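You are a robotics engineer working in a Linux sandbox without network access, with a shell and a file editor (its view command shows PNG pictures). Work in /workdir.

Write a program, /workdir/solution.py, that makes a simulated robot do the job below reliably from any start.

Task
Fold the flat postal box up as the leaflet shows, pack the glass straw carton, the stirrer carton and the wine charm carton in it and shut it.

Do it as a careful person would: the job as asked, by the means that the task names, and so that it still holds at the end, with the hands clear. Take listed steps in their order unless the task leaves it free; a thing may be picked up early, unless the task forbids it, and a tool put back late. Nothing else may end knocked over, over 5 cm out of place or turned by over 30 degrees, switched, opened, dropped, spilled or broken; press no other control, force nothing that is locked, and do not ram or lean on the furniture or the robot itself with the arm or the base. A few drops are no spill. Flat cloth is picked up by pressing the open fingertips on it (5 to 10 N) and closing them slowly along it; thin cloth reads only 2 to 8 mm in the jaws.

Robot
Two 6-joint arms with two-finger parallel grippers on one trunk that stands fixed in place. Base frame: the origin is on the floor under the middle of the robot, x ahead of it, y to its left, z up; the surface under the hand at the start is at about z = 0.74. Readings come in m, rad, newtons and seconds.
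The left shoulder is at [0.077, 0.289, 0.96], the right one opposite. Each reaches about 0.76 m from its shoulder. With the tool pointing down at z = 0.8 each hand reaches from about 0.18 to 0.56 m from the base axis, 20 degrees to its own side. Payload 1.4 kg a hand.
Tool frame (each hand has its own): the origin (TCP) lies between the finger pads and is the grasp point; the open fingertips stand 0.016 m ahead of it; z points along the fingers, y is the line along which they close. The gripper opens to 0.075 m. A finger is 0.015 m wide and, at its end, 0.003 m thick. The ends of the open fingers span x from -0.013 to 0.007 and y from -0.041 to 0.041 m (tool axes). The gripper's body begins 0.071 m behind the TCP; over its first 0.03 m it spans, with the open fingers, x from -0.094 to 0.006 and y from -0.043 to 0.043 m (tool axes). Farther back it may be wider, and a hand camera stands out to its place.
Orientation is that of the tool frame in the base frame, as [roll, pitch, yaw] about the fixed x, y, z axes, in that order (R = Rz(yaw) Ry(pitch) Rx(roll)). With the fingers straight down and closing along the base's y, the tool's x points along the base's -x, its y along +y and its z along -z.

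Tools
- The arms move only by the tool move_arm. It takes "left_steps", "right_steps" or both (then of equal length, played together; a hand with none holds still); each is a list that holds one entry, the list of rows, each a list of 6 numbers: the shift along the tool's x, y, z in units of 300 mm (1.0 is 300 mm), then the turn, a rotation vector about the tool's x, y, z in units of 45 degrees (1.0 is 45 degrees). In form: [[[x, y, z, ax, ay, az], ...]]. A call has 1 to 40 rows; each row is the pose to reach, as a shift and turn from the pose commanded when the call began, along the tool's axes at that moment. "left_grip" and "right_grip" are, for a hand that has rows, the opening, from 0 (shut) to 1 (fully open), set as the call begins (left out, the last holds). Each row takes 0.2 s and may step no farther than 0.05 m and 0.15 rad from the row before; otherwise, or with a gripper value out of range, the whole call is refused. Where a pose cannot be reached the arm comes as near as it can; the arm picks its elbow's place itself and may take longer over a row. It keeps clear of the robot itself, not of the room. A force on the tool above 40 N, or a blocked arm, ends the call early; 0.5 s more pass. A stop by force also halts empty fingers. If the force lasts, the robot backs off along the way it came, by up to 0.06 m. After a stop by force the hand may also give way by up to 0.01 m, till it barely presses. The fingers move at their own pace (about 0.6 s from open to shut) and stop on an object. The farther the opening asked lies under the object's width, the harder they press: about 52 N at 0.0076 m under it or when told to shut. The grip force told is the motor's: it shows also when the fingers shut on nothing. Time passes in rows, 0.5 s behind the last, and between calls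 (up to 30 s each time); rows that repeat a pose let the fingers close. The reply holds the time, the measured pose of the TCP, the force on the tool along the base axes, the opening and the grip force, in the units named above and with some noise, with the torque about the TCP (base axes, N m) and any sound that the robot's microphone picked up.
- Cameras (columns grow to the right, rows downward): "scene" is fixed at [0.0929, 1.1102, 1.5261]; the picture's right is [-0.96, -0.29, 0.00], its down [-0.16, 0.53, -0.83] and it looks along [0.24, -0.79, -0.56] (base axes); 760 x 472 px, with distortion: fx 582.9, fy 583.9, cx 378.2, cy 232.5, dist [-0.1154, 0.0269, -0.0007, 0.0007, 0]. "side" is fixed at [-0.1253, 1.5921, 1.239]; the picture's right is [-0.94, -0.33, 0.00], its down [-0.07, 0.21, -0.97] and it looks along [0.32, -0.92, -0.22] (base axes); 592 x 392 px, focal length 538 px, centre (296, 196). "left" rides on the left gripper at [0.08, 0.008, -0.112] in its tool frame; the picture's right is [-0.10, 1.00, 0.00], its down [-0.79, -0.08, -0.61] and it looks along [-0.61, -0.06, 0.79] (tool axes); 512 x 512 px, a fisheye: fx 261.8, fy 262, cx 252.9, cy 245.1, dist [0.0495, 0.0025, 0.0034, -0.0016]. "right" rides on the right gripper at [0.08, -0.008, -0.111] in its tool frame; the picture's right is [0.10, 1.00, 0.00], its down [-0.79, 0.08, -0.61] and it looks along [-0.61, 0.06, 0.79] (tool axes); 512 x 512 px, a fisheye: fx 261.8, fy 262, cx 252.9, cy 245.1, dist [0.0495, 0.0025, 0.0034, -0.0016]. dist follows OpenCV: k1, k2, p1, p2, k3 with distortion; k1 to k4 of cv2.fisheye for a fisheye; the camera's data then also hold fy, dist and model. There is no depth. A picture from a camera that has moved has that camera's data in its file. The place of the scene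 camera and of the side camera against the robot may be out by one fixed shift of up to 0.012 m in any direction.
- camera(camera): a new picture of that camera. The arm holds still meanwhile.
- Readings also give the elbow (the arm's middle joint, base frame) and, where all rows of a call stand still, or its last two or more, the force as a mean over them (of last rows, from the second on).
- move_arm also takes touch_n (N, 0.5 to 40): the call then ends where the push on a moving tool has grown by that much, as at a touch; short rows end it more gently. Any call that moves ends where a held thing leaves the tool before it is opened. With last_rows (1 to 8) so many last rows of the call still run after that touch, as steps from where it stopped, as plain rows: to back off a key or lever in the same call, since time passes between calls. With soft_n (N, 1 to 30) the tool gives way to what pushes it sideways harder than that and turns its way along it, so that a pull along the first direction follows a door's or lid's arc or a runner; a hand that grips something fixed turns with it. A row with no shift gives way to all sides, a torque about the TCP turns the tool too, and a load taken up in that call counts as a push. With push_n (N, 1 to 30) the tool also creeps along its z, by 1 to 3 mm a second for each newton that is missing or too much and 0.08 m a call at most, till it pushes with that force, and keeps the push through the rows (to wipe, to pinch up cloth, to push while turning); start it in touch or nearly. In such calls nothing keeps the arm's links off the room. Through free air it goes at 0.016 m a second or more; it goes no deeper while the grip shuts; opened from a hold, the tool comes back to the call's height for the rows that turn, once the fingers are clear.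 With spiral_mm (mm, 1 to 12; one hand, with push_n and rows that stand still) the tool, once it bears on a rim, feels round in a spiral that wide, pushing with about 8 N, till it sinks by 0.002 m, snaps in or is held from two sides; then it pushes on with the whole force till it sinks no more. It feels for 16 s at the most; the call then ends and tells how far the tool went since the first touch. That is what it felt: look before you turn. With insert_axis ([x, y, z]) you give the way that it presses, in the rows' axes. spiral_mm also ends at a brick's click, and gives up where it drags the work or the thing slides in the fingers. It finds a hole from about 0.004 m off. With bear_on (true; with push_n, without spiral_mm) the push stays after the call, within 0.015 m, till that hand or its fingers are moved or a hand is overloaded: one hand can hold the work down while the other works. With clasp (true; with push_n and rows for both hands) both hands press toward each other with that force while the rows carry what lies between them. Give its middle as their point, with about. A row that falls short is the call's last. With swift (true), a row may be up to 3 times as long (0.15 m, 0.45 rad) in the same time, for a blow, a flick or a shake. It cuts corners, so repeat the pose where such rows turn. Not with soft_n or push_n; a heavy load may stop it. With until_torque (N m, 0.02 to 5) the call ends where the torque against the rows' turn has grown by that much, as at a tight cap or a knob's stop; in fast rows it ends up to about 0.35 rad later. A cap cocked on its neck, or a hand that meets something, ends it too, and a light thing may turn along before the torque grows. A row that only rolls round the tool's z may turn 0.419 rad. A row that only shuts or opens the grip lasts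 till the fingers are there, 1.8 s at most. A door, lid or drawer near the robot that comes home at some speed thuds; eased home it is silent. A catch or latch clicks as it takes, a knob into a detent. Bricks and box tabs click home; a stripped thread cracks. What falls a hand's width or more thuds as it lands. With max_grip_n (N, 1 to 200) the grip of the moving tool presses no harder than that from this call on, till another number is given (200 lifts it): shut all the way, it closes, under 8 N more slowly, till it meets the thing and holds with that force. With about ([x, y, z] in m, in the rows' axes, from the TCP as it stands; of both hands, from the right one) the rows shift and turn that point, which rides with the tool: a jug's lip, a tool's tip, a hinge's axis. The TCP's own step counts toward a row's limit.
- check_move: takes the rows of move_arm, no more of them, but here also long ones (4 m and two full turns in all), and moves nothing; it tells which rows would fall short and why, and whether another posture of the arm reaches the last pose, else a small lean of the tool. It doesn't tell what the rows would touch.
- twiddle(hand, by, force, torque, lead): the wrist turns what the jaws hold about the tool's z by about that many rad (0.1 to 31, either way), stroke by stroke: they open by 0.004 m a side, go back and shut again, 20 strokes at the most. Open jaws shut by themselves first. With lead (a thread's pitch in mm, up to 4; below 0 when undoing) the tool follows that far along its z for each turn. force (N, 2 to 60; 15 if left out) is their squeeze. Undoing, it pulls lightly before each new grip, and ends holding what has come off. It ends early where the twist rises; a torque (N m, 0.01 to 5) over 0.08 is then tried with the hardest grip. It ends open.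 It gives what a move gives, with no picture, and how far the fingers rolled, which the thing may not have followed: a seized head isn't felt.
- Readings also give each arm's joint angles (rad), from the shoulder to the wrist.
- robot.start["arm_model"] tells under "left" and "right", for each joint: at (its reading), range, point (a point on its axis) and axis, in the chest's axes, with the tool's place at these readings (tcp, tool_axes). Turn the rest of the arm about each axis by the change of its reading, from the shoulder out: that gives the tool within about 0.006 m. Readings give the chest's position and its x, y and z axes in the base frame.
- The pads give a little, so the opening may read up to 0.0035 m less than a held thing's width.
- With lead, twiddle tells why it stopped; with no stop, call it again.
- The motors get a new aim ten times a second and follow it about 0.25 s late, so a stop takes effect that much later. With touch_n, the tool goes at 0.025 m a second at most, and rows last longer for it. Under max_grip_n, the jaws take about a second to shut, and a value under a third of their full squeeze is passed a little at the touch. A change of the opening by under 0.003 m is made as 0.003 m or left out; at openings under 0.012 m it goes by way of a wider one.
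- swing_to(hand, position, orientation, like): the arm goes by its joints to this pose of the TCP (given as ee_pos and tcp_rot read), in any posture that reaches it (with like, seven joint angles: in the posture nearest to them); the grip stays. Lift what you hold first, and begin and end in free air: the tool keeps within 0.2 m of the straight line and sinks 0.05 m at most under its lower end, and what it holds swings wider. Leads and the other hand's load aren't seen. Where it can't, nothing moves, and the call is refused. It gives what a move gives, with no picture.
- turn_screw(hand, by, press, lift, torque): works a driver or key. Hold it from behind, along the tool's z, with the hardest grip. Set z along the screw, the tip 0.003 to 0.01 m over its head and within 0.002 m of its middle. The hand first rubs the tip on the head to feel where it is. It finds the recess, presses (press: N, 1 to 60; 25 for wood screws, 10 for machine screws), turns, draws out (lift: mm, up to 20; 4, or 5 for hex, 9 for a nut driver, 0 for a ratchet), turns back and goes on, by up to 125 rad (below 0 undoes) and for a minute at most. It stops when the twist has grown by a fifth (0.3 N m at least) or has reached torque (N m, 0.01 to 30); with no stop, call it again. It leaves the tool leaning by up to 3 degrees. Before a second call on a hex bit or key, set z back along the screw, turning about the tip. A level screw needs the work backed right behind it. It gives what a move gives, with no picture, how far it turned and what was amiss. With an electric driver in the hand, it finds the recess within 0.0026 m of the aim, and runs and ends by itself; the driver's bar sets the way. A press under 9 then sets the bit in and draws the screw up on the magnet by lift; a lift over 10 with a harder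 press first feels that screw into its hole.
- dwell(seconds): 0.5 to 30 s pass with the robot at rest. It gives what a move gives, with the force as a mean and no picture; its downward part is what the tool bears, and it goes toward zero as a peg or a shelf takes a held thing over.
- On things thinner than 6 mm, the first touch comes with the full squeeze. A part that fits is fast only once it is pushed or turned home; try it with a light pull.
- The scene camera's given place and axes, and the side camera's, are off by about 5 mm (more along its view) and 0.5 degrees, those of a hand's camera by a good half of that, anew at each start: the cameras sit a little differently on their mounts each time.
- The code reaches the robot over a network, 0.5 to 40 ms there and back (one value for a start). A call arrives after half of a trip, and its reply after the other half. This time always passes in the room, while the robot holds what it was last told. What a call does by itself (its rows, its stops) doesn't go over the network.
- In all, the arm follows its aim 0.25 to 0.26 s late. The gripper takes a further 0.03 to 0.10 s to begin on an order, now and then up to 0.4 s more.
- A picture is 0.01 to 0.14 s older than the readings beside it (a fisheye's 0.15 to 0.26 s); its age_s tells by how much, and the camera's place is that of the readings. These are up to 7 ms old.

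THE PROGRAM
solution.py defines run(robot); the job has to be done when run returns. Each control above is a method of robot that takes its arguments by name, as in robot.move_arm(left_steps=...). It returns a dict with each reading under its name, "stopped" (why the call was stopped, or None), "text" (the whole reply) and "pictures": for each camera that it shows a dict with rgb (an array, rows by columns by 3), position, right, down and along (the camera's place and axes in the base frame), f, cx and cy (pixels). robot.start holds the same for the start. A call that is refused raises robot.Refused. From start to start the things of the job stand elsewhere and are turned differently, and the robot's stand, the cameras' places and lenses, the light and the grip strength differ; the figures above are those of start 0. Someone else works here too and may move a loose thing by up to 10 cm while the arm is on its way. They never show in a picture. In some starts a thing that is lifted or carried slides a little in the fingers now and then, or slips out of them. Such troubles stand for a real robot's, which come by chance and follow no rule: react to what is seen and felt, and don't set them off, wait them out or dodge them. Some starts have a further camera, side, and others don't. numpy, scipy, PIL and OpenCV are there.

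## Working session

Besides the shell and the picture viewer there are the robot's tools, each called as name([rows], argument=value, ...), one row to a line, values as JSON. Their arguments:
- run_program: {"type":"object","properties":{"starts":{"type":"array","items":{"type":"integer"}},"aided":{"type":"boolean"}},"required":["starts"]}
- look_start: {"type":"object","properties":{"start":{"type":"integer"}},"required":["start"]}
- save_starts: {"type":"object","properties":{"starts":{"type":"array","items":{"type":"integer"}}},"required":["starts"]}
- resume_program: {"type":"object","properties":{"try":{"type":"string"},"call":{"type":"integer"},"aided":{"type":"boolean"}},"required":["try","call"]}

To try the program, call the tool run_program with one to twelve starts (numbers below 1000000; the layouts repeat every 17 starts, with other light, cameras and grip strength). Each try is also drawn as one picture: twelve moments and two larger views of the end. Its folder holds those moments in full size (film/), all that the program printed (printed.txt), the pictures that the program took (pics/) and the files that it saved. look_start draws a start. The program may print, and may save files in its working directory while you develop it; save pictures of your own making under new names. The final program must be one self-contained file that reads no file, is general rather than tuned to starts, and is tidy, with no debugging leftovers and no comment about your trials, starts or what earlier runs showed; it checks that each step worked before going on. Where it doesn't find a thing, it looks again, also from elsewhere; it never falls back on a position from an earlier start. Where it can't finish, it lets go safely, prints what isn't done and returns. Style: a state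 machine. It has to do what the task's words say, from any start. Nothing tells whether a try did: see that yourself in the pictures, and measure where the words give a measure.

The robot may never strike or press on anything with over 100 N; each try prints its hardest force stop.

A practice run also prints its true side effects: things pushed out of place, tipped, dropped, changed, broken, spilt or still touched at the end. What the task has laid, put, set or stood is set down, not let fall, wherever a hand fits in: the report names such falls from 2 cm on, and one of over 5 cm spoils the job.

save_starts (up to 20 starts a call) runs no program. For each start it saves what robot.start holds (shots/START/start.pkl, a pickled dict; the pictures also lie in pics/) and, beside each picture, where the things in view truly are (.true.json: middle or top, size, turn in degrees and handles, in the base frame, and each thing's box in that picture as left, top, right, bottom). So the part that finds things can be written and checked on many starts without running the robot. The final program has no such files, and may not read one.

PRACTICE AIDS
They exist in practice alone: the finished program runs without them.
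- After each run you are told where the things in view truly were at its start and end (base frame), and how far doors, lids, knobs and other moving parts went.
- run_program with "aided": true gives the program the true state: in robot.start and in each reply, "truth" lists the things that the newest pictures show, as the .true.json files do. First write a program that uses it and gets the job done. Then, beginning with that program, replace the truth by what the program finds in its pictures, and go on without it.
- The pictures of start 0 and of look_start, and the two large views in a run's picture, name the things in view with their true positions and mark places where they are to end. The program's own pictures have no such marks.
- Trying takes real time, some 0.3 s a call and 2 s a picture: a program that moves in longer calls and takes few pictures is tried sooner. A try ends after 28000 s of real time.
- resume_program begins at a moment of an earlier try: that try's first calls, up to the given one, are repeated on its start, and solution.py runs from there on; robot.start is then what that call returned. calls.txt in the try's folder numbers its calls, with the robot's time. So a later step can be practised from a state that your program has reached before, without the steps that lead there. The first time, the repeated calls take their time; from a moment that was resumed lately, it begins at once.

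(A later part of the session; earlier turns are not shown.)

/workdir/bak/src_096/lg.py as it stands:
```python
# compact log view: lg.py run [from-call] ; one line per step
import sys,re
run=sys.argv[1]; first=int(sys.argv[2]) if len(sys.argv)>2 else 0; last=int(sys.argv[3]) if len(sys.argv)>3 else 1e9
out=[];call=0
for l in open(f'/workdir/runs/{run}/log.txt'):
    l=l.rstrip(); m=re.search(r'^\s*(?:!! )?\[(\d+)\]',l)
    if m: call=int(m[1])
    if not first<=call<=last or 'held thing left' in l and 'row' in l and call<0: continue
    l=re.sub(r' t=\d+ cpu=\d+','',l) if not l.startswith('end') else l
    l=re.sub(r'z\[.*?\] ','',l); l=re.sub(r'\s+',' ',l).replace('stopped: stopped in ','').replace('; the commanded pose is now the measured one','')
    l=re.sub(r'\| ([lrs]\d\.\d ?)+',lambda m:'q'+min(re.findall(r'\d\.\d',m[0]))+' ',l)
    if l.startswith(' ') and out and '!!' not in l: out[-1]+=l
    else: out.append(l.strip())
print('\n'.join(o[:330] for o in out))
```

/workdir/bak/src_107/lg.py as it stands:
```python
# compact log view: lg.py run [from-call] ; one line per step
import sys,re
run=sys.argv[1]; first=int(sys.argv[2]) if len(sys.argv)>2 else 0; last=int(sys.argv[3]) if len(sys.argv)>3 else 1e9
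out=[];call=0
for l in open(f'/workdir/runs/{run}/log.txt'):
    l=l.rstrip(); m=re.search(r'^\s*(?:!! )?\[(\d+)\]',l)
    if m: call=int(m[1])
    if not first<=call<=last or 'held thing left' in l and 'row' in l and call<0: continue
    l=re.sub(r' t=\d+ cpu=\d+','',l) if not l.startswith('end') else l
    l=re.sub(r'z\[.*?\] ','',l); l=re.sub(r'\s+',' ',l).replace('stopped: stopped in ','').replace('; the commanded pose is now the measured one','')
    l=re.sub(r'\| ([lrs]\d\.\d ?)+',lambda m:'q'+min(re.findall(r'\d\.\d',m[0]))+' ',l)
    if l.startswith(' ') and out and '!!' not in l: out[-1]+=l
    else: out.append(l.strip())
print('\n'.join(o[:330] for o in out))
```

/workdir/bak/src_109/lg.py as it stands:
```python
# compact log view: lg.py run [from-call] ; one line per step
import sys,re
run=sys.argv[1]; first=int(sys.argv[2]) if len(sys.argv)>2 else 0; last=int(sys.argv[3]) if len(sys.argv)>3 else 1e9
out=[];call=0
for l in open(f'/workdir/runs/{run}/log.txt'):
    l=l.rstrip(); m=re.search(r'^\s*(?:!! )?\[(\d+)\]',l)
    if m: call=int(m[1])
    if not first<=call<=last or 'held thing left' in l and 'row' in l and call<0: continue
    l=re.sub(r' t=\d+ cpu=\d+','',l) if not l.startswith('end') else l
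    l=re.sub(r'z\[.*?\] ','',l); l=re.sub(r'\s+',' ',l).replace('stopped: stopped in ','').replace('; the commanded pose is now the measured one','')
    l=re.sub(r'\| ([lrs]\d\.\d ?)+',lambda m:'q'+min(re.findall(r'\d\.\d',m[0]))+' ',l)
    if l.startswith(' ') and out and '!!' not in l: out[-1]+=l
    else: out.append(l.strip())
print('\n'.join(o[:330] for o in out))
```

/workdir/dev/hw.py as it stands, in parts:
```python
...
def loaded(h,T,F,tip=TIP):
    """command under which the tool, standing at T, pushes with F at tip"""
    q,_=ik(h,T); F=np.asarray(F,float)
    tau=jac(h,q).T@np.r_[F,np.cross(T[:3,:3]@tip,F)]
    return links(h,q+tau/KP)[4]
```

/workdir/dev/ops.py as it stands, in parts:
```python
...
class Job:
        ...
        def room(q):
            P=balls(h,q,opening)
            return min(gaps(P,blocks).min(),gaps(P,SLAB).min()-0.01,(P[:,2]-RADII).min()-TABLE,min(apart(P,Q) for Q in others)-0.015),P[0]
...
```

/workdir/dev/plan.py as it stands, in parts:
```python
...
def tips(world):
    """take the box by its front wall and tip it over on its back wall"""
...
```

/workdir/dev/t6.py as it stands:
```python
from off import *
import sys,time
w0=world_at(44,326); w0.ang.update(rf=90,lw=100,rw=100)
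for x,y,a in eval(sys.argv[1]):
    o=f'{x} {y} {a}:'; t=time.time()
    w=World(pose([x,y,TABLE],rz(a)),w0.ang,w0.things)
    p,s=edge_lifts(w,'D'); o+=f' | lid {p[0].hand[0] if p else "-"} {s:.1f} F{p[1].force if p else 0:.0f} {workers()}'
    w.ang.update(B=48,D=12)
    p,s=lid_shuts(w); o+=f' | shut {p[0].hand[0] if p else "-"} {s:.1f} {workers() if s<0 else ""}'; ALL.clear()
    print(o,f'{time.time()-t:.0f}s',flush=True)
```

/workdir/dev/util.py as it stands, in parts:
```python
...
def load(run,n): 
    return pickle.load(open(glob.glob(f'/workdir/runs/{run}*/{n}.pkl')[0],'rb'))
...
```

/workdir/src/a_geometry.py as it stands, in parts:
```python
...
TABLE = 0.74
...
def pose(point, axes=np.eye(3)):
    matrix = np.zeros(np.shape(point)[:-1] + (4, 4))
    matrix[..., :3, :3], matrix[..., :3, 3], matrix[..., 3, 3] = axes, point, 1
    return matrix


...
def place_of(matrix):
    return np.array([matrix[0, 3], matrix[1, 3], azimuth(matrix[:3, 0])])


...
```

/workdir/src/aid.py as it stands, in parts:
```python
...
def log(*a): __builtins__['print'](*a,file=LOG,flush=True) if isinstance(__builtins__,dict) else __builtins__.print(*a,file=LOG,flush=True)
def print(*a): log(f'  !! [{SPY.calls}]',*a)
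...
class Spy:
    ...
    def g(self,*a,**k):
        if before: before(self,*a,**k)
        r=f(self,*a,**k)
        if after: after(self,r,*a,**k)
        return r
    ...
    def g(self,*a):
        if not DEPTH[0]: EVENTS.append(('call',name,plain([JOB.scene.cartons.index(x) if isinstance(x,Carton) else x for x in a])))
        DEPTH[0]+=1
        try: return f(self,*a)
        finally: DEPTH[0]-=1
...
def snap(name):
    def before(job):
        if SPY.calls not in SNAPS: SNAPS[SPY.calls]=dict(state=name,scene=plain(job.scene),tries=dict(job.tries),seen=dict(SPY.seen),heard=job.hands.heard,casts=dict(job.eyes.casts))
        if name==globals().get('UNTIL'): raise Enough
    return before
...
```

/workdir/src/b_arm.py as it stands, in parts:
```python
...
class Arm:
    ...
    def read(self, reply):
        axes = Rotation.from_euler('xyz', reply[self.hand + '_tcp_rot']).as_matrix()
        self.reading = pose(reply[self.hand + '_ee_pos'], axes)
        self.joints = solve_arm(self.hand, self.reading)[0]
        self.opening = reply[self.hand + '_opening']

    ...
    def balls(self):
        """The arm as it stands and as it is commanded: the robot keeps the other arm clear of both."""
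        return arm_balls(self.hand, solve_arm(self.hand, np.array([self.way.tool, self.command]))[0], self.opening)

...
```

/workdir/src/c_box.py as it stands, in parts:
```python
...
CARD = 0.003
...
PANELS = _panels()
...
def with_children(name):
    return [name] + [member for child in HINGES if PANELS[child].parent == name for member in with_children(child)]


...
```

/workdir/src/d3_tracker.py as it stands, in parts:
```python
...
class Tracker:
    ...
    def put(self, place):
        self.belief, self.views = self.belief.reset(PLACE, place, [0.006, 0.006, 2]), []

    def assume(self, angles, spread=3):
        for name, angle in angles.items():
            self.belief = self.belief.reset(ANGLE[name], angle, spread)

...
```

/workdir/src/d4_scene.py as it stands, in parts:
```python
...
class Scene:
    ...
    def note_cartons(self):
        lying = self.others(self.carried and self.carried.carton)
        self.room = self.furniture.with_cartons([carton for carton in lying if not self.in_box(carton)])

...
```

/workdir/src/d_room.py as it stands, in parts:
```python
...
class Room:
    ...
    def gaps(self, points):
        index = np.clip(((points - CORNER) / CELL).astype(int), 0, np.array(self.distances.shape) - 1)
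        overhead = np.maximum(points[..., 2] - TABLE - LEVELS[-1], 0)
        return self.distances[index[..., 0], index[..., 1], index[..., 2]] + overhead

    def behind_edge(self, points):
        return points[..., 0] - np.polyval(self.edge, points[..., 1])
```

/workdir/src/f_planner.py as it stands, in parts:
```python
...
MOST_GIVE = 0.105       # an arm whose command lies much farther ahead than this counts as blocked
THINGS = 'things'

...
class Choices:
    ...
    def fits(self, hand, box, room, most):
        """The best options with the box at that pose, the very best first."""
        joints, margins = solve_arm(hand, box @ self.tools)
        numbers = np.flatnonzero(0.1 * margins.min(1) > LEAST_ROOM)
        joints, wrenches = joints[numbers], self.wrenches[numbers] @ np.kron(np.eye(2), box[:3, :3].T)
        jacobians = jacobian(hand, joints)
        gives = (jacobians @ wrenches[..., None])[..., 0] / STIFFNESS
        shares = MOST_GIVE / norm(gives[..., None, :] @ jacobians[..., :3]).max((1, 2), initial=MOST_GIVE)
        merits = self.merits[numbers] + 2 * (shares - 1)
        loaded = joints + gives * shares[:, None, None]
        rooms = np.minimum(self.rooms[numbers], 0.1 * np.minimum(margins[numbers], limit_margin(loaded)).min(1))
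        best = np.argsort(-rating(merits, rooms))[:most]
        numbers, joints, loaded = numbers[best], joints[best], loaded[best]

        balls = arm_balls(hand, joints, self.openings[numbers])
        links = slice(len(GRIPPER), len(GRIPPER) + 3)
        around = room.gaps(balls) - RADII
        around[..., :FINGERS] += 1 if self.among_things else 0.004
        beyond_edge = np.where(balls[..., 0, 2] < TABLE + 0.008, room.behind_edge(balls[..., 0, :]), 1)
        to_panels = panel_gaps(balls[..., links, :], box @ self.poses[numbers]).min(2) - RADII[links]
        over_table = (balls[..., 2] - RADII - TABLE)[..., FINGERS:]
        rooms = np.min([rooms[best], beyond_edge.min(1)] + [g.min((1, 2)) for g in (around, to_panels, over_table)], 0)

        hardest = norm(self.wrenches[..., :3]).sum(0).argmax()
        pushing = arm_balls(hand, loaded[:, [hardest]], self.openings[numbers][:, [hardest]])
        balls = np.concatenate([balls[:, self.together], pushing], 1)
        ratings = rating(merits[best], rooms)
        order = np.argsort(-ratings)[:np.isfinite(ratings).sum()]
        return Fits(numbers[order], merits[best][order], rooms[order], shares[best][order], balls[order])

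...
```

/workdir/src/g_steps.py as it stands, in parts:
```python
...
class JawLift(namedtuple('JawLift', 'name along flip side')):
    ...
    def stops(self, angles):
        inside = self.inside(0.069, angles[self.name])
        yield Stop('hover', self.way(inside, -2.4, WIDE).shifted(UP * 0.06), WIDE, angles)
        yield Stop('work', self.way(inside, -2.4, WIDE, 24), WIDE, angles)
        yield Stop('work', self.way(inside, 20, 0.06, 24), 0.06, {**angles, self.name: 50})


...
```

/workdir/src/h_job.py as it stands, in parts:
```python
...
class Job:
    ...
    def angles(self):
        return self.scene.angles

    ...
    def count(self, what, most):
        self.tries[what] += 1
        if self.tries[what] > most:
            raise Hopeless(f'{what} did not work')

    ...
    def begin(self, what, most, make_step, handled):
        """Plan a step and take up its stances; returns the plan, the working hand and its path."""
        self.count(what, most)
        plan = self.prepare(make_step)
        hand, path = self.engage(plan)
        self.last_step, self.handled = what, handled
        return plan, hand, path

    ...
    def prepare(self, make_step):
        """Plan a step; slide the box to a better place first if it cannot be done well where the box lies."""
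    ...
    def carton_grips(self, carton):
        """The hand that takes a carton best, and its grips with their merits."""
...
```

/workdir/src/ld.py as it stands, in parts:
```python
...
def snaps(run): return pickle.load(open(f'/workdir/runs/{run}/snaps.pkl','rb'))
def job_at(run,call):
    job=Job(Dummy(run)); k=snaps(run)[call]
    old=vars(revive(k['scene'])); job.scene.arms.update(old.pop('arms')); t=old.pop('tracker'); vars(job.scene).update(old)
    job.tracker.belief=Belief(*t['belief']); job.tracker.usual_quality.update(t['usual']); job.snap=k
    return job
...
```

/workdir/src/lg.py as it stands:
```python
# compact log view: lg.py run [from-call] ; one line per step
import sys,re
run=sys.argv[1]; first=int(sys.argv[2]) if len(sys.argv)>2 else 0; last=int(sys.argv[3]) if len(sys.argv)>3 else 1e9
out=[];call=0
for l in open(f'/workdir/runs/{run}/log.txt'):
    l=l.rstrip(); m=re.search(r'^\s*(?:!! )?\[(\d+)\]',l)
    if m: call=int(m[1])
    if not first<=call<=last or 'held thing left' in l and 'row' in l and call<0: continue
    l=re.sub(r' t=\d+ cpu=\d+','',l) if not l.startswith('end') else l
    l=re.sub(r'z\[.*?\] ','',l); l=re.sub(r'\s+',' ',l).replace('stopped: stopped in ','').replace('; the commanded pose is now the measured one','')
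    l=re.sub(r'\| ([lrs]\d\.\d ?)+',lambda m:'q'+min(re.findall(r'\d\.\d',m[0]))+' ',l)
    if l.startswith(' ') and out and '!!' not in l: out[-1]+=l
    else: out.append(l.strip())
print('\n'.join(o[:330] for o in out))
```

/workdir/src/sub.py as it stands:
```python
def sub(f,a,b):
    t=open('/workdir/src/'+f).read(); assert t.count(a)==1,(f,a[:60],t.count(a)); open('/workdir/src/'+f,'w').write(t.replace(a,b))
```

```bash
cd /workdir/src; cat ld.py rp.py v26.py t14.py t17.py sub.py; python3 - <<'E'
import pickle,glob
for r in sorted(glob.glob('/workdir/runs/*')):
    try: s=pickle.load(open(r+'/snaps.pkl','rb'))
    except Exception as e: continue
    k=s[max(s)]; f=k['scene'][2]['furniture'][2]
    print(r.split('/')[-1], int(r.split('start')[-1])%17, f['edge'])
E
```

```text
# offline: load the whole dev solution and revive a snapshot
import pickle,sys,time,os,glob
os.chdir('/tmp')
for _f in 'a_geometry b_arm c_box d1_camera d2_edges d3_tracker d_room d4_scene e_motion f_planner g_steps e2_eyes h_job truth'.split(): exec(open(f'/workdir/src/{_f}.py').read())
np.set_printoptions(precision=3,suppress=True,linewidth=200)
_t=open('/workdir/src/aid.py').read(); exec(_t[_t.index('def revive'):_t.index('def spy_on')])
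class Dummy:
    def __init__(s,run): s.start=pickle.load(open('/workdir/shots/0/start.pkl','rb'))
def snaps(run): return pickle.load(open(f'/workdir/runs/{run}/snaps.pkl','rb'))
def job_at(run,call):
    job=Job(Dummy(run)); k=snaps(run)[call]
    old=vars(revive(k['scene'])); job.scene.arms.update(old.pop('arms')); t=old.pop('tracker'); vars(job.scene).update(old)
    job.tracker.belief=Belief(*t['belief']); job.tracker.usual_quality.update(t['usual']); job.snap=k
    return job
def room_picture(scene,T=None,k=5):
    h=scene.room.heights; im=cv2.applyColorMap(np.uint8(np.clip(h/0.2,0,1)**0.5*255),cv2.COLORMAP_VIRIDIS)
    im=cv2.resize(im[::-1,::-1],None,fx=k,fy=k,interpolation=cv2.INTER_NEAREST)
    px=lambda p:tuple(np.int32([(170-(p[1]+0.8)/CELL)*k,(110-(p[0]+0.1)/CELL)*k]))
    for p,M in zip(PANELS.values(),scene.panels):
        Q=apply(M,np.c_[p.outline,np.zeros(len(p.outline))]); cv2.polylines(im,[np.array([px(q) for q in Q])],True,(255,255,255))
    cv2.line(im,px([np.polyval(scene.room.edge,-0.7),-0.7]),px([np.polyval(scene.room.edge,0.8),0.8]),(0,0,255))
    for n,t in (T or {}).items():
        if 'size' in t and 'yaw' in t and 'postal' not in n:
            c=np.array([[-1,-1,0],[1,-1,0],[1,1,0],[-1,1,0]])*np.array(t['size'])/2@about(UP,t['yaw']).T+t['centre']
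            cv2.polylines(im,[np.array([px(q) for q in c])],True,(0,128,255))
    return im
def grid(T,cols,name='a'):
    T=list(T)
    while len(T)%cols: T.append(T[0]*0)
    cv2.imwrite(f'/workdir/v/{name}.png',np.vstack([np.hstack(T[i:i+cols]) for i in range(0,len(T),cols)]))
# offline replay of the tracker from events: replay(run, on) calls on(kind,args,scene,info) after each call
exec(open('/workdir/src/voff.py').read())
def replay(run,on=None,first=0,last=1e9,before=None):
    EV=events(run); sc=Scene(pickle.load(open('/workdir/shots/0/start.pkl','rb'))); V={}; S=[e for e in EV if e[0]=='see']; cur=None
    if first:
        SN=pickle.load(open(f'/workdir/runs/{run}/snaps.pkl','rb')); first=max(c for c in SN if c<=first); t=SN[first]['scene'][2]['tracker'][2]
        sc.tracker.belief=Belief(*t['belief']); sc.tracker.usual_quality.update(t['usual'])
        for h in SIDE: sc.arms[h].faults=sc.tracker.belief.state[FAULTS[h]]
    def arg(a):
        if type(a) is tuple and a[:2]==('@','View'):
            if a[2] not in V:
                e=S[a[2]]; A={h:arm_of(e,h) for h in SIDE}
                for h in SIDE: A[h].faults=sc.arms[h].faults
                V[a[2]]=View(e[1],{**e[2],'rgb':rgb_of(e)},A); V[a[2]].id=a[2]; V[a[2]].e=e
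                for k in list(V)[:-14]: del V[k]
            return V[a[2]]
        return [arg(x) for x in a] if type(a) is list else a
    for e in EV:
        if e[0]=='see': cur=e
        if cur and cur[3]['call']>last: break
        if e[0]!='call' or first and (not cur or cur[3]['call']<=first): continue
        a=arg(e[2])
        if e[1]=='find': a[0]=sc.cartons[a[0]]
        if e[1]=='see_grip': continue
        if before: before(e[1],a,sc,cur)
        r=getattr(sc.tracker if hasattr(sc.tracker,e[1]) else sc,e[1])(*a)
        if on: on(e[1],a,sc,cur,r)
    return sc
exec(open('/workdir/src/ld.py').read())
CASTS={}
def views_of(run,calls):
    if not any(k[0]==run for k in CASTS) and calls!=range(9): views_of(run,range(9))
    E=pickle.load(open(f'/workdir/runs/{run}/events.pkl','rb')); out=[]
    for e in E:
        if e[0]=='see' and e[3]['call'] in calls:
            arms={}
            for h,d in e[3]['arms'].items(): a=object.__new__(Arm); vars(a).update(d); arms[h]=a
            p=dict(e[2]); p['rgb']=cv2.imdecode(p['rgb'],1)[...,::-1]
            v=View(e[1],p,arms,CASTS.get((run,e[1]))); CASTS.setdefault((run,e[1]),v.cast); v.info=e[3]; out.append(v)
    return out
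if __name__=='__main__':
    job=job_at('107_start12',889); c=job.scene.cartons[2]; T=[]
    for v in views_of('107_start12',[894,836,872]):
        im=np.uint8(v.rgb-4)[...,::-1].copy()
        for p in c.patches(v): cv2.drawContours(im,cv2.findContours(np.uint8(p),0,1)[0],-1,(0,255,0))
        for q in v.project(c.top(c.pose)): cv2.circle(im,tuple(np.int32(q)),1,(255,255,0))
        print([(round(s.merit,2),place_of(s.pose)) for s in c.sightings(v,job.scene.panels)],place_of(c.pose),c.size)
        hue,st=v.colours(0.5); px=v.project(c.top(c.pose)); print('hue',np.percentile(sample(np.float32(hue),px),[10,30,50,70,90]),'str',np.percentile(sample(np.float32(st),px),[10,30,50,70,90]),'shade',np.percentile(sample(v.shade,px),[10,50,90]))
        T.append(im)
    grid(T,3)
import sys
SRC=sys.argv[1]
exec(open('/workdir/src/ld.py').read().replace("open(f'/workdir/src/{_f}.py')","open(f'{SRC}/{_f}.py')"))
class Got(BaseException): pass
def prepare(self,make):
    step=make(self.angles); p=step.plan(self.scene.box,self.scene.room); nm=getattr(make,'func',make).__name__
    raise Got(f"{nm[:5]}:"+('none' if not p else f"{p.score:.1f}"+(f"/{p.worker.share:.2f}" if p.worker.share<0.99 else '')))
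Job.prepare=prepare
for run in ['101_start5','101_start9','101_start11','107_start4','107_start3']:
    out=[]
    for c,k in sorted(snaps(run).items()):
        if k['state'] in('survey','pack','finish'): continue
        job=job_at(run,c); job.hands.heard=k['heard']; job.tries.update({a:min(b,3) for a,b in k['tries'].items()})
        st=getattr(job,k['state'])
        try:
            for _ in range(3): st=st()
        except Got as g: out.append(str(g))
        except Exception as e: out.append('-')
    print(run,' '.join(out),flush=True)
exec(open('/workdir/src/t6.py').read().split("if __name__")[0])
# for each layout (and displaced), simulate the decisions of fold_sides with perfect steps
class Sim(Job):
    def engage(s,plan): raise Done(plan)
    def drag(s,stance,places): s.log.append('drag'); s.tracker.put(places[-1])
    def slide(s,stance,places): s.log.append('slide'); s.tracker.put(places[-1])
class Done(BaseException): pass
rng=np.random.default_rng(int(sys.argv[1]))
for n in map(int,sys.argv[2:]):
  for k in range(3):
    job,p=layout(n); job.__class__=Sim; job.log=[]; job.stage=job.fold_sides
    d=rng.normal(size=2); d*=0.1/norm(d); q=p+np.r_[d,rng.normal()*8]*(k>0); job.tracker.put(q); t0=time.process_time()
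    job.scene.furniture=job.scene.room=Room(np.maximum(job.scene.room.heights,TALLEST*(COLUMNS[...,0]>0.66)),(0,0.155))
    for it in range(9):
        before=dict(job.tries)
        try:
            if job.fold_sides()==job.fold_ears: job.log.append('OK'); break
        except Done as e:
            w=[a for a in job.tries if job.tries[a]!=before.get(a) and 'slid' not in a][0]; job.log.append(f'{w[0]}{w[-1]}{e.args[0].score:.1f}')
            job.tracker.assume({w[-6:]:20 if w[0]=='l' else 90})
        except Trouble as e: job.log.append('!')
    print(n,np.round(q,2),' '.join(job.log),'cpu %.0f'%(time.process_time()-t0),flush=True)
def sub(f,a,b):
    t=open('/workdir/src/'+f).read(); assert t.count(a)==1,(f,a[:60],t.count(a)); open('/workdir/src/'+f,'w').write(t.replace(a,b))Traceback (most recent call last):
  File "<stdin>", line 5, in <module>
KeyError: 'furniture'
```

```bash
cd /workdir; python3 src/lg.py 110_start27 | tail -40; python3 src/lg.py 110_start24 | head -70
```

```text
[8] search True s1.1 l0.7 r0.3 err -4 1 0.0 [40] calibrate True 13 s1.1 l1.1 l1.0 l1.0 r0.9 l0.9 r0.9 l0.8 l0.7 r0.7 r0.6 r0.6 r0.3 err -4 3 0.1
[40] lifting side_l plan 2.0 l at [ 0.48 0.18 62.67] -> ^28 | side_l 10/10 q0.6 err -3 3 0.6
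[62] lifting side_l plan 2.0 l at [ 0.48 0.18 62.75] -> ^38 | side_l 16/16 q0.6 err -3 3 0.5
[84] lifting side_l plan 2.0 l at [ 0.48 0.19 62.59] -> ^42 | side_l 18/18 q0.6 err -4 3 0.4
[106] folding side_l plan 1.8 l at [ 0.48 0.19 62.46] -> ^154 ^0 ^0 | side_l 89/91 ear_lf -24/-25 ear_lb -26/-25 q0.7 err -4 3 0.1
[157] lifting side_r
[157] sliding the box -> ^91 | side_l 88/89 q0.5 err -4 2 0.3 plan 2.0 l at [0.41 0.15 6.23] -> ^13 | side_r 3/2 q0.6 err -4 2 0.5
[194] lifting side_r plan 2.0 l at [0.41 0.16 6.41] -> ^24 | side_r 8/8 q0.8 err -4 2 -0.0
[217] lifting side_r plan 2.0 l at [0.41 0.16 6.14] -> ^36 | side_r 15/15 q0.7 err -4 3 0.1
[239] lifting side_r plan 2.0 l at [0.41 0.16 6.1 ] -> ^44 | side_r 22/21 q0.7 err -4 3 -0.1
[261] folding side_r plan 2.0 r at [0.41 0.16 6.07] -> ^160 ^0 ^0 | side_r 90/91 ear_rf -38/-39 ear_rb -40/-39 q0.6 err -3 3 0.3
[309] bending ear_lf
[309] sliding the box -> ^91 | side_l 90/91 q0.8 err -4 2 0.3 plan 1.4 l at [ 0.43 0.14 81.56] -> ^161 | ear_lf 94/96 q0.8 err -4 3 0.3
[351] bending ear_rf
[351] sliding the box -> ^91 | side_l 88/89 q0.6 err -5 3 0.1 plan 0.8 l at [ 0.46 0.25 57.96] -> ^109 | ear_rf 60/61 q0.6 err -5 3 0.5
[391] bending ear_rf plan 1.4 l at [ 0.47 0.24 52.48] -> ^161 | ear_rf 94/96 q0.7 err -6 3 0.2
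[414] bending ear_lb plan 1.8 l at [ 0.47 0.24 52.28] -> ^161 | ear_lb 96/96 q0.8 err -6 3 0.2
[438] bending ear_rb
[438] sliding the box -> ^92 | side_r 92/92 q0.7 err -6 3 0.2 plan 1.4 l at [ 0.44 0.17 104.57] -> ^162 | ear_rb 96/96 q0.8 err -4 4 0.4
[479] bending front plan 1.9 r at [ 0.44 0.17 103.51] -> ^37 | front 18/18 q1.0 err -5 4 0.4
[496] rolling the front wall [532] row 3 (right hand): the held thing left the tool [534] row 3 (right hand): the held thing left the tool [539] row 1 (right hand): the held thing left the tool [547] heard: click, click plan 1.5 r at [ 0.44 0.17 104.03] -> ^91 | front 90/90 q0.9 err -5 2 0.5
[557] seating the front wall plan 2.0 l at [ 0.44 0.18 103.87] -> ^90 | front 90/90 q0.9 err -5 2 0.7
[571] lifting wing_l plan 2.0 l at [ 0.44 0.18 104. ] -> ^32 | wing_l 11/13 q0.6 err -7 3 0.2
[593] lifting wing_l [599] heard: thud [603] view 88 left does not fit [606] search False l0.8 err 80 -15 -0.1
!! [606] In state fold_wings: the box is not where it was. [612] search False err 80 -15 -0.1 [618] search False err 80 -15 -0.1 [624] search False err 80 -15 -0.1
!! [624] In state recover: the box is not to be seen. [630] search False err 80 -15 -0.1 [636] search False err 80 -15 -0.1 [642] search False err 80 -15 -0.1
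!! [642] In state recover: the box is not to be seen. [648] search False err 80 -15 -0.1 [654] search False err 80 -15 -0.1 [660] search False err 80 -15 -0.1
!! [660] In state recover: the box is not to be seen. [666] search False err 80 -15 -0.1 [672] search False err 80 -15 -0.1 [678] search False err 80 -15 -0.1
!! [678] In state recover: the box is not to be seen. [684] search False err 80 -15 -0.1 [690] search False err 80 -15 -0.1 [696] search False err 80 -15 -0.1
!! [696] In state recover: the box is not to be seen. [702] search False err 80 -15 -0.1 [708] search False err 80 -15 -0.1 [714] search False err 80 -15 -0.1
!! [714] In state recover: the box is not to be seen. [720] search False err 80 -15 -0.1 [726] search False err 80 -15 -0.1 [732] search False err 80 -15 -0.1
!! [732] In state recover: the box is not to be seen. [738] search False err 80 -15 -0.1 [744] search False err 80 -15 -0.1 [750] search False err 80 -15 -0.1
!! [750] In state recover: the box is not to be seen. [756] search False err 80 -15 -0.1 [762] search False err 80 -15 -0.1 [768] search False err 80 -15 -0.1
!! [768] In state recover: the box is not to be seen. [774] search False err 80 -15 -0.1 [780] search False err 80 -15 -0.1 [786] search False err 80 -15 -0.1
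!! [786] In state recover: the box is not to be seen.
!! [788] Not done: the lid's wings are not folded; the back wall is not raised; the lid's flap is not folded; the cartons are not all packed; the lid is not shut.
end [788] t=1458 cpu=251 ear_lf=90 side_l=91 front=90 top=88 inner=92 ear_lb=95 ear_rf=90 side_r=91 wing_l=21 ear_rb=95 lid=-1
[8] search True s0.3 l0.8 r0.7 err 10 -1 -179.3 [40] calibrate True 13 l0.8 l0.8 l0.8 l0.8 r0.8 l0.8 r0.7 r0.7 r0.6 r0.6 r0.4 l0.3 err 7 -1 179.9
[40] lifting side_r [59] view 14 left does not fit [62] search True l0.8 s0.8 r0.8 l0.6 err 4 -2 -0.1 plan 2.0 l at [ 0.47 0.08 -154.25] -> ^0 | side_l 0/10 side_r 1/0 q0.7 err 4 -2 -0.1
[65] lifting side_l plan 2.0 l at [ 0.47 0.08 25.77] -> ^31 | side_l 12/12 q0.6 err 3 -1 0.2
[87] lifting side_l plan 2.0 l at [ 0.47 0.08 25.95] -> ^38 | side_l 16/17 q0.8 err 4 -1 0.2
[109] lifting side_l plan 2.0 l at [ 0.47 0.08 25.81] -> ^43 | side_l 18/19 q0.8 err 4 -1 0.1
[131] folding side_l plan 1.9 l at [ 0.47 0.08 25.88] -> ^159 ^-0 ^0 | side_l 90/91 ear_lf -36/-37 ear_lb -37/-37 q0.9 err 3 -2 -0.1
[179] lifting side_r plan 1.2 r at [ 0.47 0.08 25.58] -> ^9 | side_r 0/0 q0.8 err 4 -2 0.0
[199] lifting side_r plan 1.1 r at [ 0.47 0.09 25.95] -> ^11 | side_r 0/0 q0.8 err 5 -3 0.1
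[220] lifting side_r plan 1.1 r at [ 0.46 0.1 26. ] -> ^8 | side_r 0/0 q0.8 err 4 -3 0.0
[240] lifting side_r plan 1.1 r at [ 0.46 0.11 25.79] -> ^8 | side_r 0/0 q0.8 err 5 -2 -0.2
[259] lifting side_r plan 1.0 r at [ 0.46 0.12 25.69] -> ^9 | side_r 0/0 q0.8 err 4 -2 -0.3
[279] lifting side_r plan 1.0 l at [ 0.46 0.13 25.39] -> ^15 | side_r 2/1 q0.7 err 4 -3 -0.2
[301] lifting side_r [315] row 3 (left hand): the arm was blocked (hand on something outside); the commanded pose is now the m
!! [315] In state fold_sides: stopped in row 3 (left hand): the arm was blocked (hand on something outside).
[325] lifting side_r plan 1.0 l at [ 0.45 0.13 25.24] plan 1.1 l at [ 0.45 0.14 24.92] -> ^13 | side_r 2/1 q0.7 err 4 -4 -0.4
[347] lifting side_r plan 1.2 l at [ 0.45 0.15 23.47] -> ^24 | side_r 8/8 q0.8 err 4 -3 -0.3
[370] lifting side_r plan 1.3 l at [ 0.45 0.16 23.56] -> ^32 | side_r 13/13 q0.7 err 4 -1 0.1
[393] folding side_r plan 1.8 r at [ 0.45 0.16 23.7 ] -> ^160 ^0 ^0 | side_r 90/92 ear_rf -38/-39 ear_rb -38/-39 q0.8 err 4 -3 -0.1
[442] bending ear_lf
[442] sliding the box -> ^89 | side_l 86/87 q1.0 err 4 -3 -0.5 plan 1.4 l at [ 0.43 0.15 81.61] -> ^161 | ear_lf 94/96 q1.1 err 4 -3 -0.1
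[484] bending ear_rf
[484] sliding the box -> ^91 | side_l 88/90 q0.8 err 3 -2 -0.2 plan 1.4 r at [ 0.36 0.12 70.11] -> ^115 | ear_rf 66/67 q1.1 err 4 -2 -0.1
[523] bending ear_rf plan 1.4 l at [ 0.36 0.12 70.22] -> ^160 | ear_rf 94/95 q0.9 err 4 -3 -0.2
[546] bending ear_lb plan 1.8 l at [ 0.36 0.12 70.31] -> ^160 | ear_lb 96/95 q1.0 err 3 -2 -0.4
[570] bending ear_rb
[570] sliding the box -> ^89 | side_r 90/89 q0.8 err 3 -2 -0.4 plan 1.4 l at [ 0.38 0.15 93.75] -> ^161 | ear_rb 96/96 q0.8 err 5 -3 -0.1
[612] bending front plan 2.0 r at [ 0.39 0.15 93.9 ] -> ^38 | front 18/19 q1.0 err 4 -2 -0.1
[629] rolling the front wall [666] row 2 (right hand): the held thing left the tool [670] row 1 (right hand): the held thing left the tool [677] heard: click, click plan 1.7 r at [ 0.39 0.15 94.42] -> ^91 | front 90/90 q1.2 err 4 -3 -0.2
[688] seating the front wall plan 2.0 l at [ 0.38 0.16 94.6 ] -> ^90 | front 90/90 q0.9 err 5 -2 -0.2
[703] lifting wing_l [707] left hand out of reach: row 10 (row 10: the arm would meet the robot's body; short by 0.003 m and 0.017 rad) [708] left hand out of reach: row 1 (row 1: the arm would meet the robot's body; short by 0.006 m and 0.017 rad) [709] left hand out of reach: row 1 (row 1: the arm would meet the robot's body; 
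[725] lifting wing_l plan 2.0 l at [ 0.4 0.15 92. ] -> ^32 | wing_l 15/13 q0.8 err 4 -3 -0.0
[749] lifting wing_l plan 2.0 l at [ 0.39 0.15 91.89] -> ^39 | wing_l 14/16 q0.9 err 4 -3 -0.2
[771] lifting wing_l plan 2.0 l at [ 0.39 0.15 92.04] -> ^38 | wing_l 14/16 q0.9 err 5 -4 -0.1
[791] lifting wing_l plan 2.0 l at [ 0.39 0.15 91.97] -> ^42 | wing_l 16/18 q0.9 err 5 -3 -0.1
[812] folding wing_l
[812] sliding the box -> ^91 | side_r 90/91 q0.8 err 5 -4 -0.3 plan 1.6 r at [ 0.55 0.14 160.7 ] -> ^170 | wing_l 101/100 q1.1 err 4 -6 -0.2
[861] lifting wing_r plan 2.0 l at [ 0.55 0.14 160.41] -> ^16 | wing_r 4/4 q0.9 err 5 -6 -1.0
[882] lifting wing_r plan 2.0 l at [ 0.55 0.14 160.35] -> ^35 | wing_r 14/15 q0.8 err 5 -6 -0.7
[905] lifting wing_r plan 2.0 l at [ 0.55 0.14 160.32] -> ^48 | wing_r 23/23 q0.8 err 4 -6 -0.7
[927] folding wing_r plan 1.8 l at [ 0.55 0.14 160.36] -> ^170 | wing_r 100/101 q0.8 err 6 -5 -0.2
[963] raising the back wall
[963] sliding the box -> ^91 | side_l 90/91 q0.7 err 6 -5 -0.3 plan 0.9 l at [ 0.41 0.17 82.77] -> ^79 ^6 | back 33/33 lid -1/-1 q1.0 err 4 -6 0.0
[1013] bending flap plan 0.9 l at [ 0.41 0.17 82.64] -> ^134 | flap 82/79 q0.5 err 6 -4 -0.3
[1039] packing the glass straw carton [1043] glass s True err [ 1. -7. 0.] 0 tilt 0 grip slid [-5.9 0. 0. ] [0. 0. 0.]
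[1057] packing the stirrer carton
[1057] sliding the box plan 1.2 r at [ 0.41 0.17 82.63] -> ^91 | side_l 90/90 q1.2 err 4 -5 -0.3 [1076] stirrer True err [ 3. -5. 0.] 0 tilt 0 grip slid [0. 0. 0.] [0. 0. 0.]
[1090] packing the wine charm carton
!! [1090] In state pack: no hand reaches the wine charm carton.
[1093] packing the wine charm carton [1107] wine ch False [1107] wine ch does not show
!! [1107] In state pack: the wine charm carton is not where it was.
[1110] packing the wine charm carton [1123] wine ch False [1123] wine ch does not show
!! [1123] In state pack: the wine charm carton is not where it was.
[1126] packing the wine charm carton [1139] wine ch False [1139] wine ch does not show grip slid [0. 0. 0.] [0. 0. 0.]
[1155] shutting the lid [1164] view 178 left does not fit [1167] search True r1.3 r1.4 r1.4 l1.0 l1.1 l1.2 l1.1 l1.2 r1.4 r1.6 r1.7 r1.7 err 4 -5 -0.4 plan 1.5 r at [ 0.38 0.15 82.57] plan 1.1 r at [ 0.38 0.15 82.49] plan 1.1 r at [ 0.38 0.15 82.5 ] plan 1.1 r at [ 0.38 0.15 82.5 ] plan 1.5 l at [ 0.38 0.15 81.83] -> ^91 ^95 ^10
end [1202] t=2152 cpu=86 ear_lf=90 top=88 front=90 inner=92 side_l=90 ear_rf=90 side_r=91 ear_lb=92 back=88 ear_rb=92 wing_l=100 lid=94 flap=85 wing_r=100
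```

```bash
cd /workdir/src; python3 - <<'E'
import pickle,glob
for r in sorted(glob.glob('/workdir/runs/*')):
    try:
        s=pickle.load(open(r+'/snaps.pkl','rb'))
        k=s[max(s)]; f=k['scene'][2]['furniture'][2]
        print(r.split('/')[-1], int(r.split('start')[-1])%17, f['edge'], [ (c,k['state']) for c,k in s.items() if k['state']=='fold_wings'][:1])
    except Exception as e: continue
E
cat t6.py voff.py
```

```text
094_start0 0 (np.float64(0.0), np.float64(0.155)) []
094_start104 2 (np.float64(0.0), np.float64(0.245)) []
094_start13 13 (np.float64(-0.02985739750445635), np.float64(0.15656862745098038)) []
094_start5 5 (np.float64(-0.0), np.float64(0.155)) []
095_start0 0 (np.float64(0.0), np.float64(0.155)) [(584, 'fold_wings')]
095_start104 2 (np.float64(0.0), np.float64(0.245)) [(558, 'fold_wings')]
095_start13 13 (np.float64(-0.0), np.float64(0.155)) [(582, 'fold_wings')]
095_start5 5 (np.float64(-0.0), np.float64(0.155)) []
096_start0 0 (0, 0.2) []
097_start0 0 (np.float64(0.0), np.float64(0.155)) []
098_start0 0 (np.float64(0.0), np.float64(0.155)) []
099_start0 0 (np.float64(0.0), np.float64(0.155)) []
100_start0 0 (np.float64(0.0), np.float64(0.155)) []
101_start11 11 (np.float64(0.0), np.float64(0.155)) [(595, 'fold_wings')]
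101_start5 5 (np.float64(0.0), np.float64(0.155)) [(566, 'fold_wings')]
101_start8 8 (np.float64(0.0), np.float64(0.205)) [(601, 'fold_wings')]
101_start9 9 (np.float64(0.0), np.float64(0.205)) [(642, 'fold_wings')]
102_start8 8 (np.float64(0.0), np.float64(0.205)) []
103_start8 8 (np.float64(0.0), np.float64(0.205)) []
106_start8 8 (np.float64(0.0), np.float64(0.205)) []
107_start12 12 (np.float64(0.0), np.float64(0.255)) [(580, 'fold_wings')]
107_start3 3 (np.float64(-0.13333333333333341), np.float64(0.22499999999999998)) []
107_start4 4 (np.float64(-0.06250000000000004), np.float64(0.2525)) [(660, 'fold_wings')]
107_start6 6 (np.float64(0.0), np.float64(0.145)) [(734, 'fold_wings')]
108_start11 11 (0, 0.2) []
108_start5 5 (0, 0.2) []
109_start1 1 (np.float64(0.0), np.float64(0.155)) [(761, 'fold_wings')]
109_start20 3 (np.float64(-0.07275132275132282), np.float64(0.22046296296296297)) [(632, 'fold_wings')]
109_start22 5 (np.float64(-0.0), np.float64(0.155)) [(606, 'fold_wings')]
109_start29 12 (np.float64(0.0), np.float64(0.245)) [(589, 'fold_wings')]
110_start19 2 (np.float64(0.0), np.float64(0.245)) [(584, 'fold_wings')]
110_start24 7 (np.float64(0.0), np.float64(0.215)) [(725, 'fold_wings')]
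110_start27 10 (np.float64(-0.0), np.float64(0.29500000000000004)) [(593, 'fold_wings')]
110_start31 14 (np.float64(0.0), np.float64(0.145)) [(715, 'fold_wings')]
110_start32 15 (np.float64(-0.008771929824561412), np.float64(0.253421052631579)) [(610, 'fold_wings')]
110_start33 16 (np.float64(-0.0), np.float64(0.145)) [(540, 'fold_wings')]
110_start34 0 (np.float64(-0.02105496453900711), np.float64(0.15610593971631204)) [(616, 'fold_wings')]
exec(open('/workdir/src/ld.py').read())
import json
def shot(n):
    T={}
    for f in glob.glob(f'/workdir/shots/{n}/pics/*.true.json'):
        j=json.load(open(f)); T.update({t['name']:t for t in (j if isinstance(j,list) else j['things'])})
    return T
def layout(n):
    T=shot(n); job=Job(Dummy(0)); s=job.scene; C=[T[c.name] for c in s.cartons if c.name in T]
    mid=np.mean([t['centre'] for t in C],0); loc=(COLUMNS-mid)@about(UP,C[len(C)//2]['yaw'])
    H=((np.abs(loc[...,0])<0.095)&(np.abs(loc[...,1])<0.125))*0.027
    s.furniture=s.room=Room(H,(0,0.2)); return job,true_place(T)
if __name__=='__main__':
  rng=np.random.default_rng(0); flat=dict.fromkeys(HINGES,0)
  L={n:edge_lifting(n,flat) for n in SIDES+WINGS}; G={n:handle_grips([n],{**flat,n:20}) for n in SIDES+WINGS}
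  for n in range(17):
    job,p=layout(n); out=''
    for k in range(24):
        d=rng.normal(size=2); d*=0.1*rng.random()**0.5/norm(d); q=p+np.r_[d,rng.normal()*8]*(k>0); box=on_table(q)
        ok=[bool(L[m].plan(box,job.scene.room)) and G[m].best(box,job.scene.room)>-9 for m in SIDES+WINGS]
        out+='S' if ok[0] and ok[1] else 's' if any(ok[:2]) else 'w' if any(ok) else '.'
    print(n,p,out)
import pickle,sys,time,glob
for _f in 'a_geometry b_arm c_box d_room d1_camera d2_edges d3_tracker d4_scene truth'.split(): exec(open(f'/workdir/src/{_f}.py').read())
exec(open('/workdir/dev/calfix.py').read())
np.set_printoptions(precision=3,suppress=True,linewidth=200)
def events(run): return pickle.load(open(f'/workdir/runs/{run}/events.pkl','rb'))
def sees(run): return [e for e in events(run) if e[0]=='see']
def rgb_of(e): return np.ascontiguousarray(cv2.imdecode(e[2]['rgb'],1)[...,::-1])
def arm_of(e,h):
    a=object.__new__(Arm); vars(a).update(e[3]['arms'][h]); return a
def true_cam(e):
    c=Camera(e[2]); a=arm_of(e,e[1]); c.pose=a.tool@nudge(a.faults[12:])@inverse(a.reading)@c.pose; return c
def truth_of(e):
    T=e[3]['seen']; return on_table(true_place(T)),{**{n:0 for n in HINGES},**true_angles(T)}
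def grid(T,cols,name='a'):
    T=list(T)
    while len(T)%cols: T.append(T[0]*0)
    cv2.imwrite(f'/workdir/v/{name}.png',np.vstack([np.hstack(T[i:i+cols]) for i in range(0,len(T),cols)]))
def wire(im,cam,box,angles,k=2,col=(255,255,0),zs=(CARD/2,)):
    for p,M in zip(PANELS.values(),box@panel_poses(angles)):
        for a,b in zip(p.outline,np.roll(p.outline,-1,0)):
            L=np.linspace(a,b,int(norm(b-a)/0.006)+2)
            for z in zs:
                for u in cam.project(apply(M,np.c_[L,np.full(len(L),z)])): cv2.circle(im,tuple(np.int32((u*k+(k-1)/2)*16)),12,col,-1,cv2.LINE_AA,4)
    return im
def big(e,k=2): return cv2.resize(cv2.imdecode(e[2]['rgb'],1),None,fx=k,fy=k,interpolation=cv2.INTER_CUBIC)
def view_of(e): return View(e[1],{**e[2],'rgb':rgb_of(e)},{h:arm_of(e,h) for h in SIDE})
def tinted(v):
    im=np.uint8(np.clip(v.rgb-4,0,255))[...,::-1].copy(); im[~v.open]=im[~v.open]//2+np.uint8([0,0,110]); m=v.open&~v.brown; im[m]=im[m]//2+np.uint8([120,0,0]); return im

def shot(n):
    st=pickle.load(open(f'/workdir/shots/{n}/start.pkl','rb')); T={}
    import json
    for f in glob.glob(f'/workdir/shots/{n}/pics/*.true.json'):
        j=json.load(open(f)); T.update({t['name']:t for t in (j if isinstance(j,list) else j['things'])})
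    return st,T
def drawn(v,edges,odds,k=2):
    im=cv2.resize(np.uint8(np.clip(v.rgb-4,0,255))[...,::-1],None,fx=k,fy=k,interpolation=cv2.INTER_CUBIC)
    for p,o in zip(edges.pixel,odds):
        if o: cv2.circle(im,tuple(np.int32((p*k+(k-1)/2)*16)),26,(0,255,0) if o>0.7 else (0,255,255) if o>-0.3 else (0,0,255),-1,cv2.LINE_AA,4)
    return im
```

```bash
cd /workdir/src; python3 - <<'E'
from sub import sub
sub('f_planner.py',"""        numbers, joints, loaded = numbers[best], joints[best], loaded[best]
""","""        numbers, joints, loaded, pressing = numbers[best], joints[best], loaded[best], wrenches[best, :, 2:3] < -1
""")
sub('f_planner.py',"""        beyond_edge = np.where(balls[..., 0, 2] < TABLE + 0.008, room.behind_edge(balls[..., 0, :]), 1)
""","""        tips = balls[..., :4, :]
        footing = np.where(pressing & (tips[..., 2] < TABLE + 0.012), room.behind_edge(tips) - EDGE_MARGIN, 1)
""")
sub('f_planner.py',"""        rooms = np.min([rooms[best], beyond_edge.min(1)] + [g.min((1, 2)) for g in (around, to_panels, over_table)], 0)
""","""        rooms = np.min([rooms[best]] + [gaps.min((1, 2)) for gaps in (around, footing, to_panels, over_table)], 0)
""")
sub('f_planner.py',"""THINGS = 'things'""","""EDGE_MARGIN = 0.03      # pressing on card nearer to the table's edge than this could tip the box off
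THINGS = 'things'""")
E
cat > t20.py <<'E'
exec(open('/workdir/src/ld.py').read())
# simulate the decisions of the rest of the job with perfect steps, from a snapshot: RUN CALL
class Done(BaseException): pass
class Sim(Job):
    def engage(s,plan): raise Done(plan)
    def drag(s,stance,places): s.log.append(f'drag{np.round(places[-1],2)}'); s.tracker.put(places[-1])
    def slide(s,stance,places): s.log.append(f'slide{np.round(places[-1],2)}'); s.tracker.put(places[-1])
    def shut_lid(s): s.begin('shutting the lid', 4, shutting, [])
    def pack_carton(s,c):
        s.count('packing '+c.name,3); hand,grips=s.carton_grips(c)
        if not grips: s.log.append('NOGRIP'); c.berth=pose([*c.slot,CARD]); return
        plan=s.prepare(partial(placing,hand,c,grips,CARD)); c.berth=pose([*c.slot,CARD]); s.scene.note_cartons(); s.log.append(f'pack{plan.score:.1f}')
def simulate(job,st):
    job.__class__=Sim; job.log=[]; t0=time.process_time(); job.hands.heard='click click'
    for it in range(60):
        before=dict(job.tries); job.stage=st
        if st==job.finish: job.log.append('OK'); break
        try: st=st()
        except Done as e:
            p=e.args[0]; w=[a for a in job.tries if job.tries[a]!=before.get(a) and 'slid' not in a][0]; n=w.split()[-1]; job.last_step=w
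            job.log.append(f'{w[:4]}-{n}:{p.score:.1f}'+(f'/{p.worker.share:.2f}' if p.worker.share<0.99 else ''))
            A={'lifting':{n:20},'folding':{n:99 if 'wing' in n else 90,**{e:-37 for e in with_children(n)[1:]}} if n in PANELS else {},'rolling':dict(front=90,top=87,inner=93,ear_lf=90,ear_rf=90),'seating':{},'raising':dict(back=33),'shutting':dict(back=88,lid=93)}.get(w.split()[0])
            if A is None: A={n:18} if n=='front' else {n:list(p.worker.option.stops(job.angles))[-1].angles[n]}
            job.tracker.assume(A)
        except Trouble as e:
            job.log.append(f'!{e}'); 
            if isinstance(e,Hopeless) or job.log[-2:-1]==job.log[-1:]: break
    return ' '.join(job.log)+' cpu %.0f'%(time.process_time()-t0)
if __name__=='__main__':
  for a in sys.argv[1:]:
    run,call=a.split('@'); call=max(c for c in snaps(run) if c<=int(call)); job=job_at(run,call); job.__class__=Sim
    print(a,np.round(place_of(job.scene.box),2),simulate(job,getattr(job,job.snap['state'])),flush=True)
E
python3 t20.py 110_start27@40 110_start27@571 & python3 t20.py 110_start32@40 110_start19@40; wait
```

```text
110_start32@40 [ 0.4   0.17 -7.34] lift-side_r:2.0 fold-side_r:2.0 lift-side_l:2.0 fold-side_l:1.8 slide[ 0.44  0.2  82.  ] bend-ear_lf:1.3 slide[ 0.41  0.15 46.  ] bend-ear_rf:1.1 bend-ear_rf:1.4 bend-ear_lb:1.8 slide[  0.41   0.17 106.  ] bend-ear_rb:1.4 bend-front:1.9 roll-wall:1.5 seat-wall:2.0 slide[  0.55   0.14 160.  ] lift-wing_l:1.5 fold-wing_l:1.5 lift-wing_r:2.0 fold-wing_r:1.8 slide[ 0.41  0.17 82.  ] rais-wall:1.0 bend-flap:0.9 pack1.2 slide[ 0.38  0.15 82.  ] pack1.5 pack1.2 shut-lid:1.5 OK cpu 18
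110_start27@40 [ 0.48  0.18 62.67] lift-side_l:1.8 fold-side_l:1.7 slide[0.41 0.15 6.  ] lift-side_r:2.0 fold-side_r:2.0 slide[ 0.44  0.15 82.  ] bend-ear_lf:1.4 slide[ 0.46  0.25 58.  ] bend-ear_rf:0.8 bend-ear_rf:1.4 bend-ear_lb:1.8 slide[  0.44   0.17 106.  ] bend-ear_rb:1.4 bend-front:1.9 roll-wall:1.5 seat-wall:2.0 slide[  0.57   0.21 172.  ] lift-wing_l:1.8 fold-wing_l:1.9 lift-wing_r:2.0 fold-wing_r:1.4 slide[ 0.44  0.15 82.  ] rais-wall:0.8 bend-flap:1.3 pack1.2 slide[ 0.44  0.07 82.  ] pack1.5 pack1.4 shut-lid:1.5 OK cpu 18
110_start27@571 [  0.44   0.18 104.  ] seat-wall:2.0 slide[  0.57   0.21 172.  ] lift-wing_l:1.8 fold-wing_l:1.9 lift-wing_r:2.0 fold-wing_r:1.4 slide[ 0.44  0.15 82.  ] rais-wall:0.8 bend-flap:1.3 pack1.2 slide[ 0.44  0.07 82.  ] pack1.5 pack1.4 shut-lid:1.5 OK cpu 5
110_start19@40 [0.44 0.15 0.9 ] lift-side_l:2.0 fold-side_l:1.8 lift-side_r:1.8/0.97 fold-side_r:1.8 slide[ 0.41  0.17 82.  ] bend-ear_lf:1.2 slide[ 0.41  0.15 46.  ] bend-ear_rf:1.1 bend-ear_rf:1.4 bend-ear_lb:1.8 slide[ 0.41  0.17 94.  ] bend-ear_rb:1.4 bend-front:1.9 roll-wall:1.5 seat-wall:2.0 slide[  0.55   0.14 160.  ] lift-wing_l:1.9 fold-wing_l:1.5 lift-wing_r:2.0 fold-wing_r:1.8 slide[ 0.41  0.17 82.  ] rais-wall:1.0 bend-flap:0.9 pack1.2 slide[ 0.38  0.15 82.  ] pack1.5 pack1.2 shut-lid:1.5 OK cpu 18
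```

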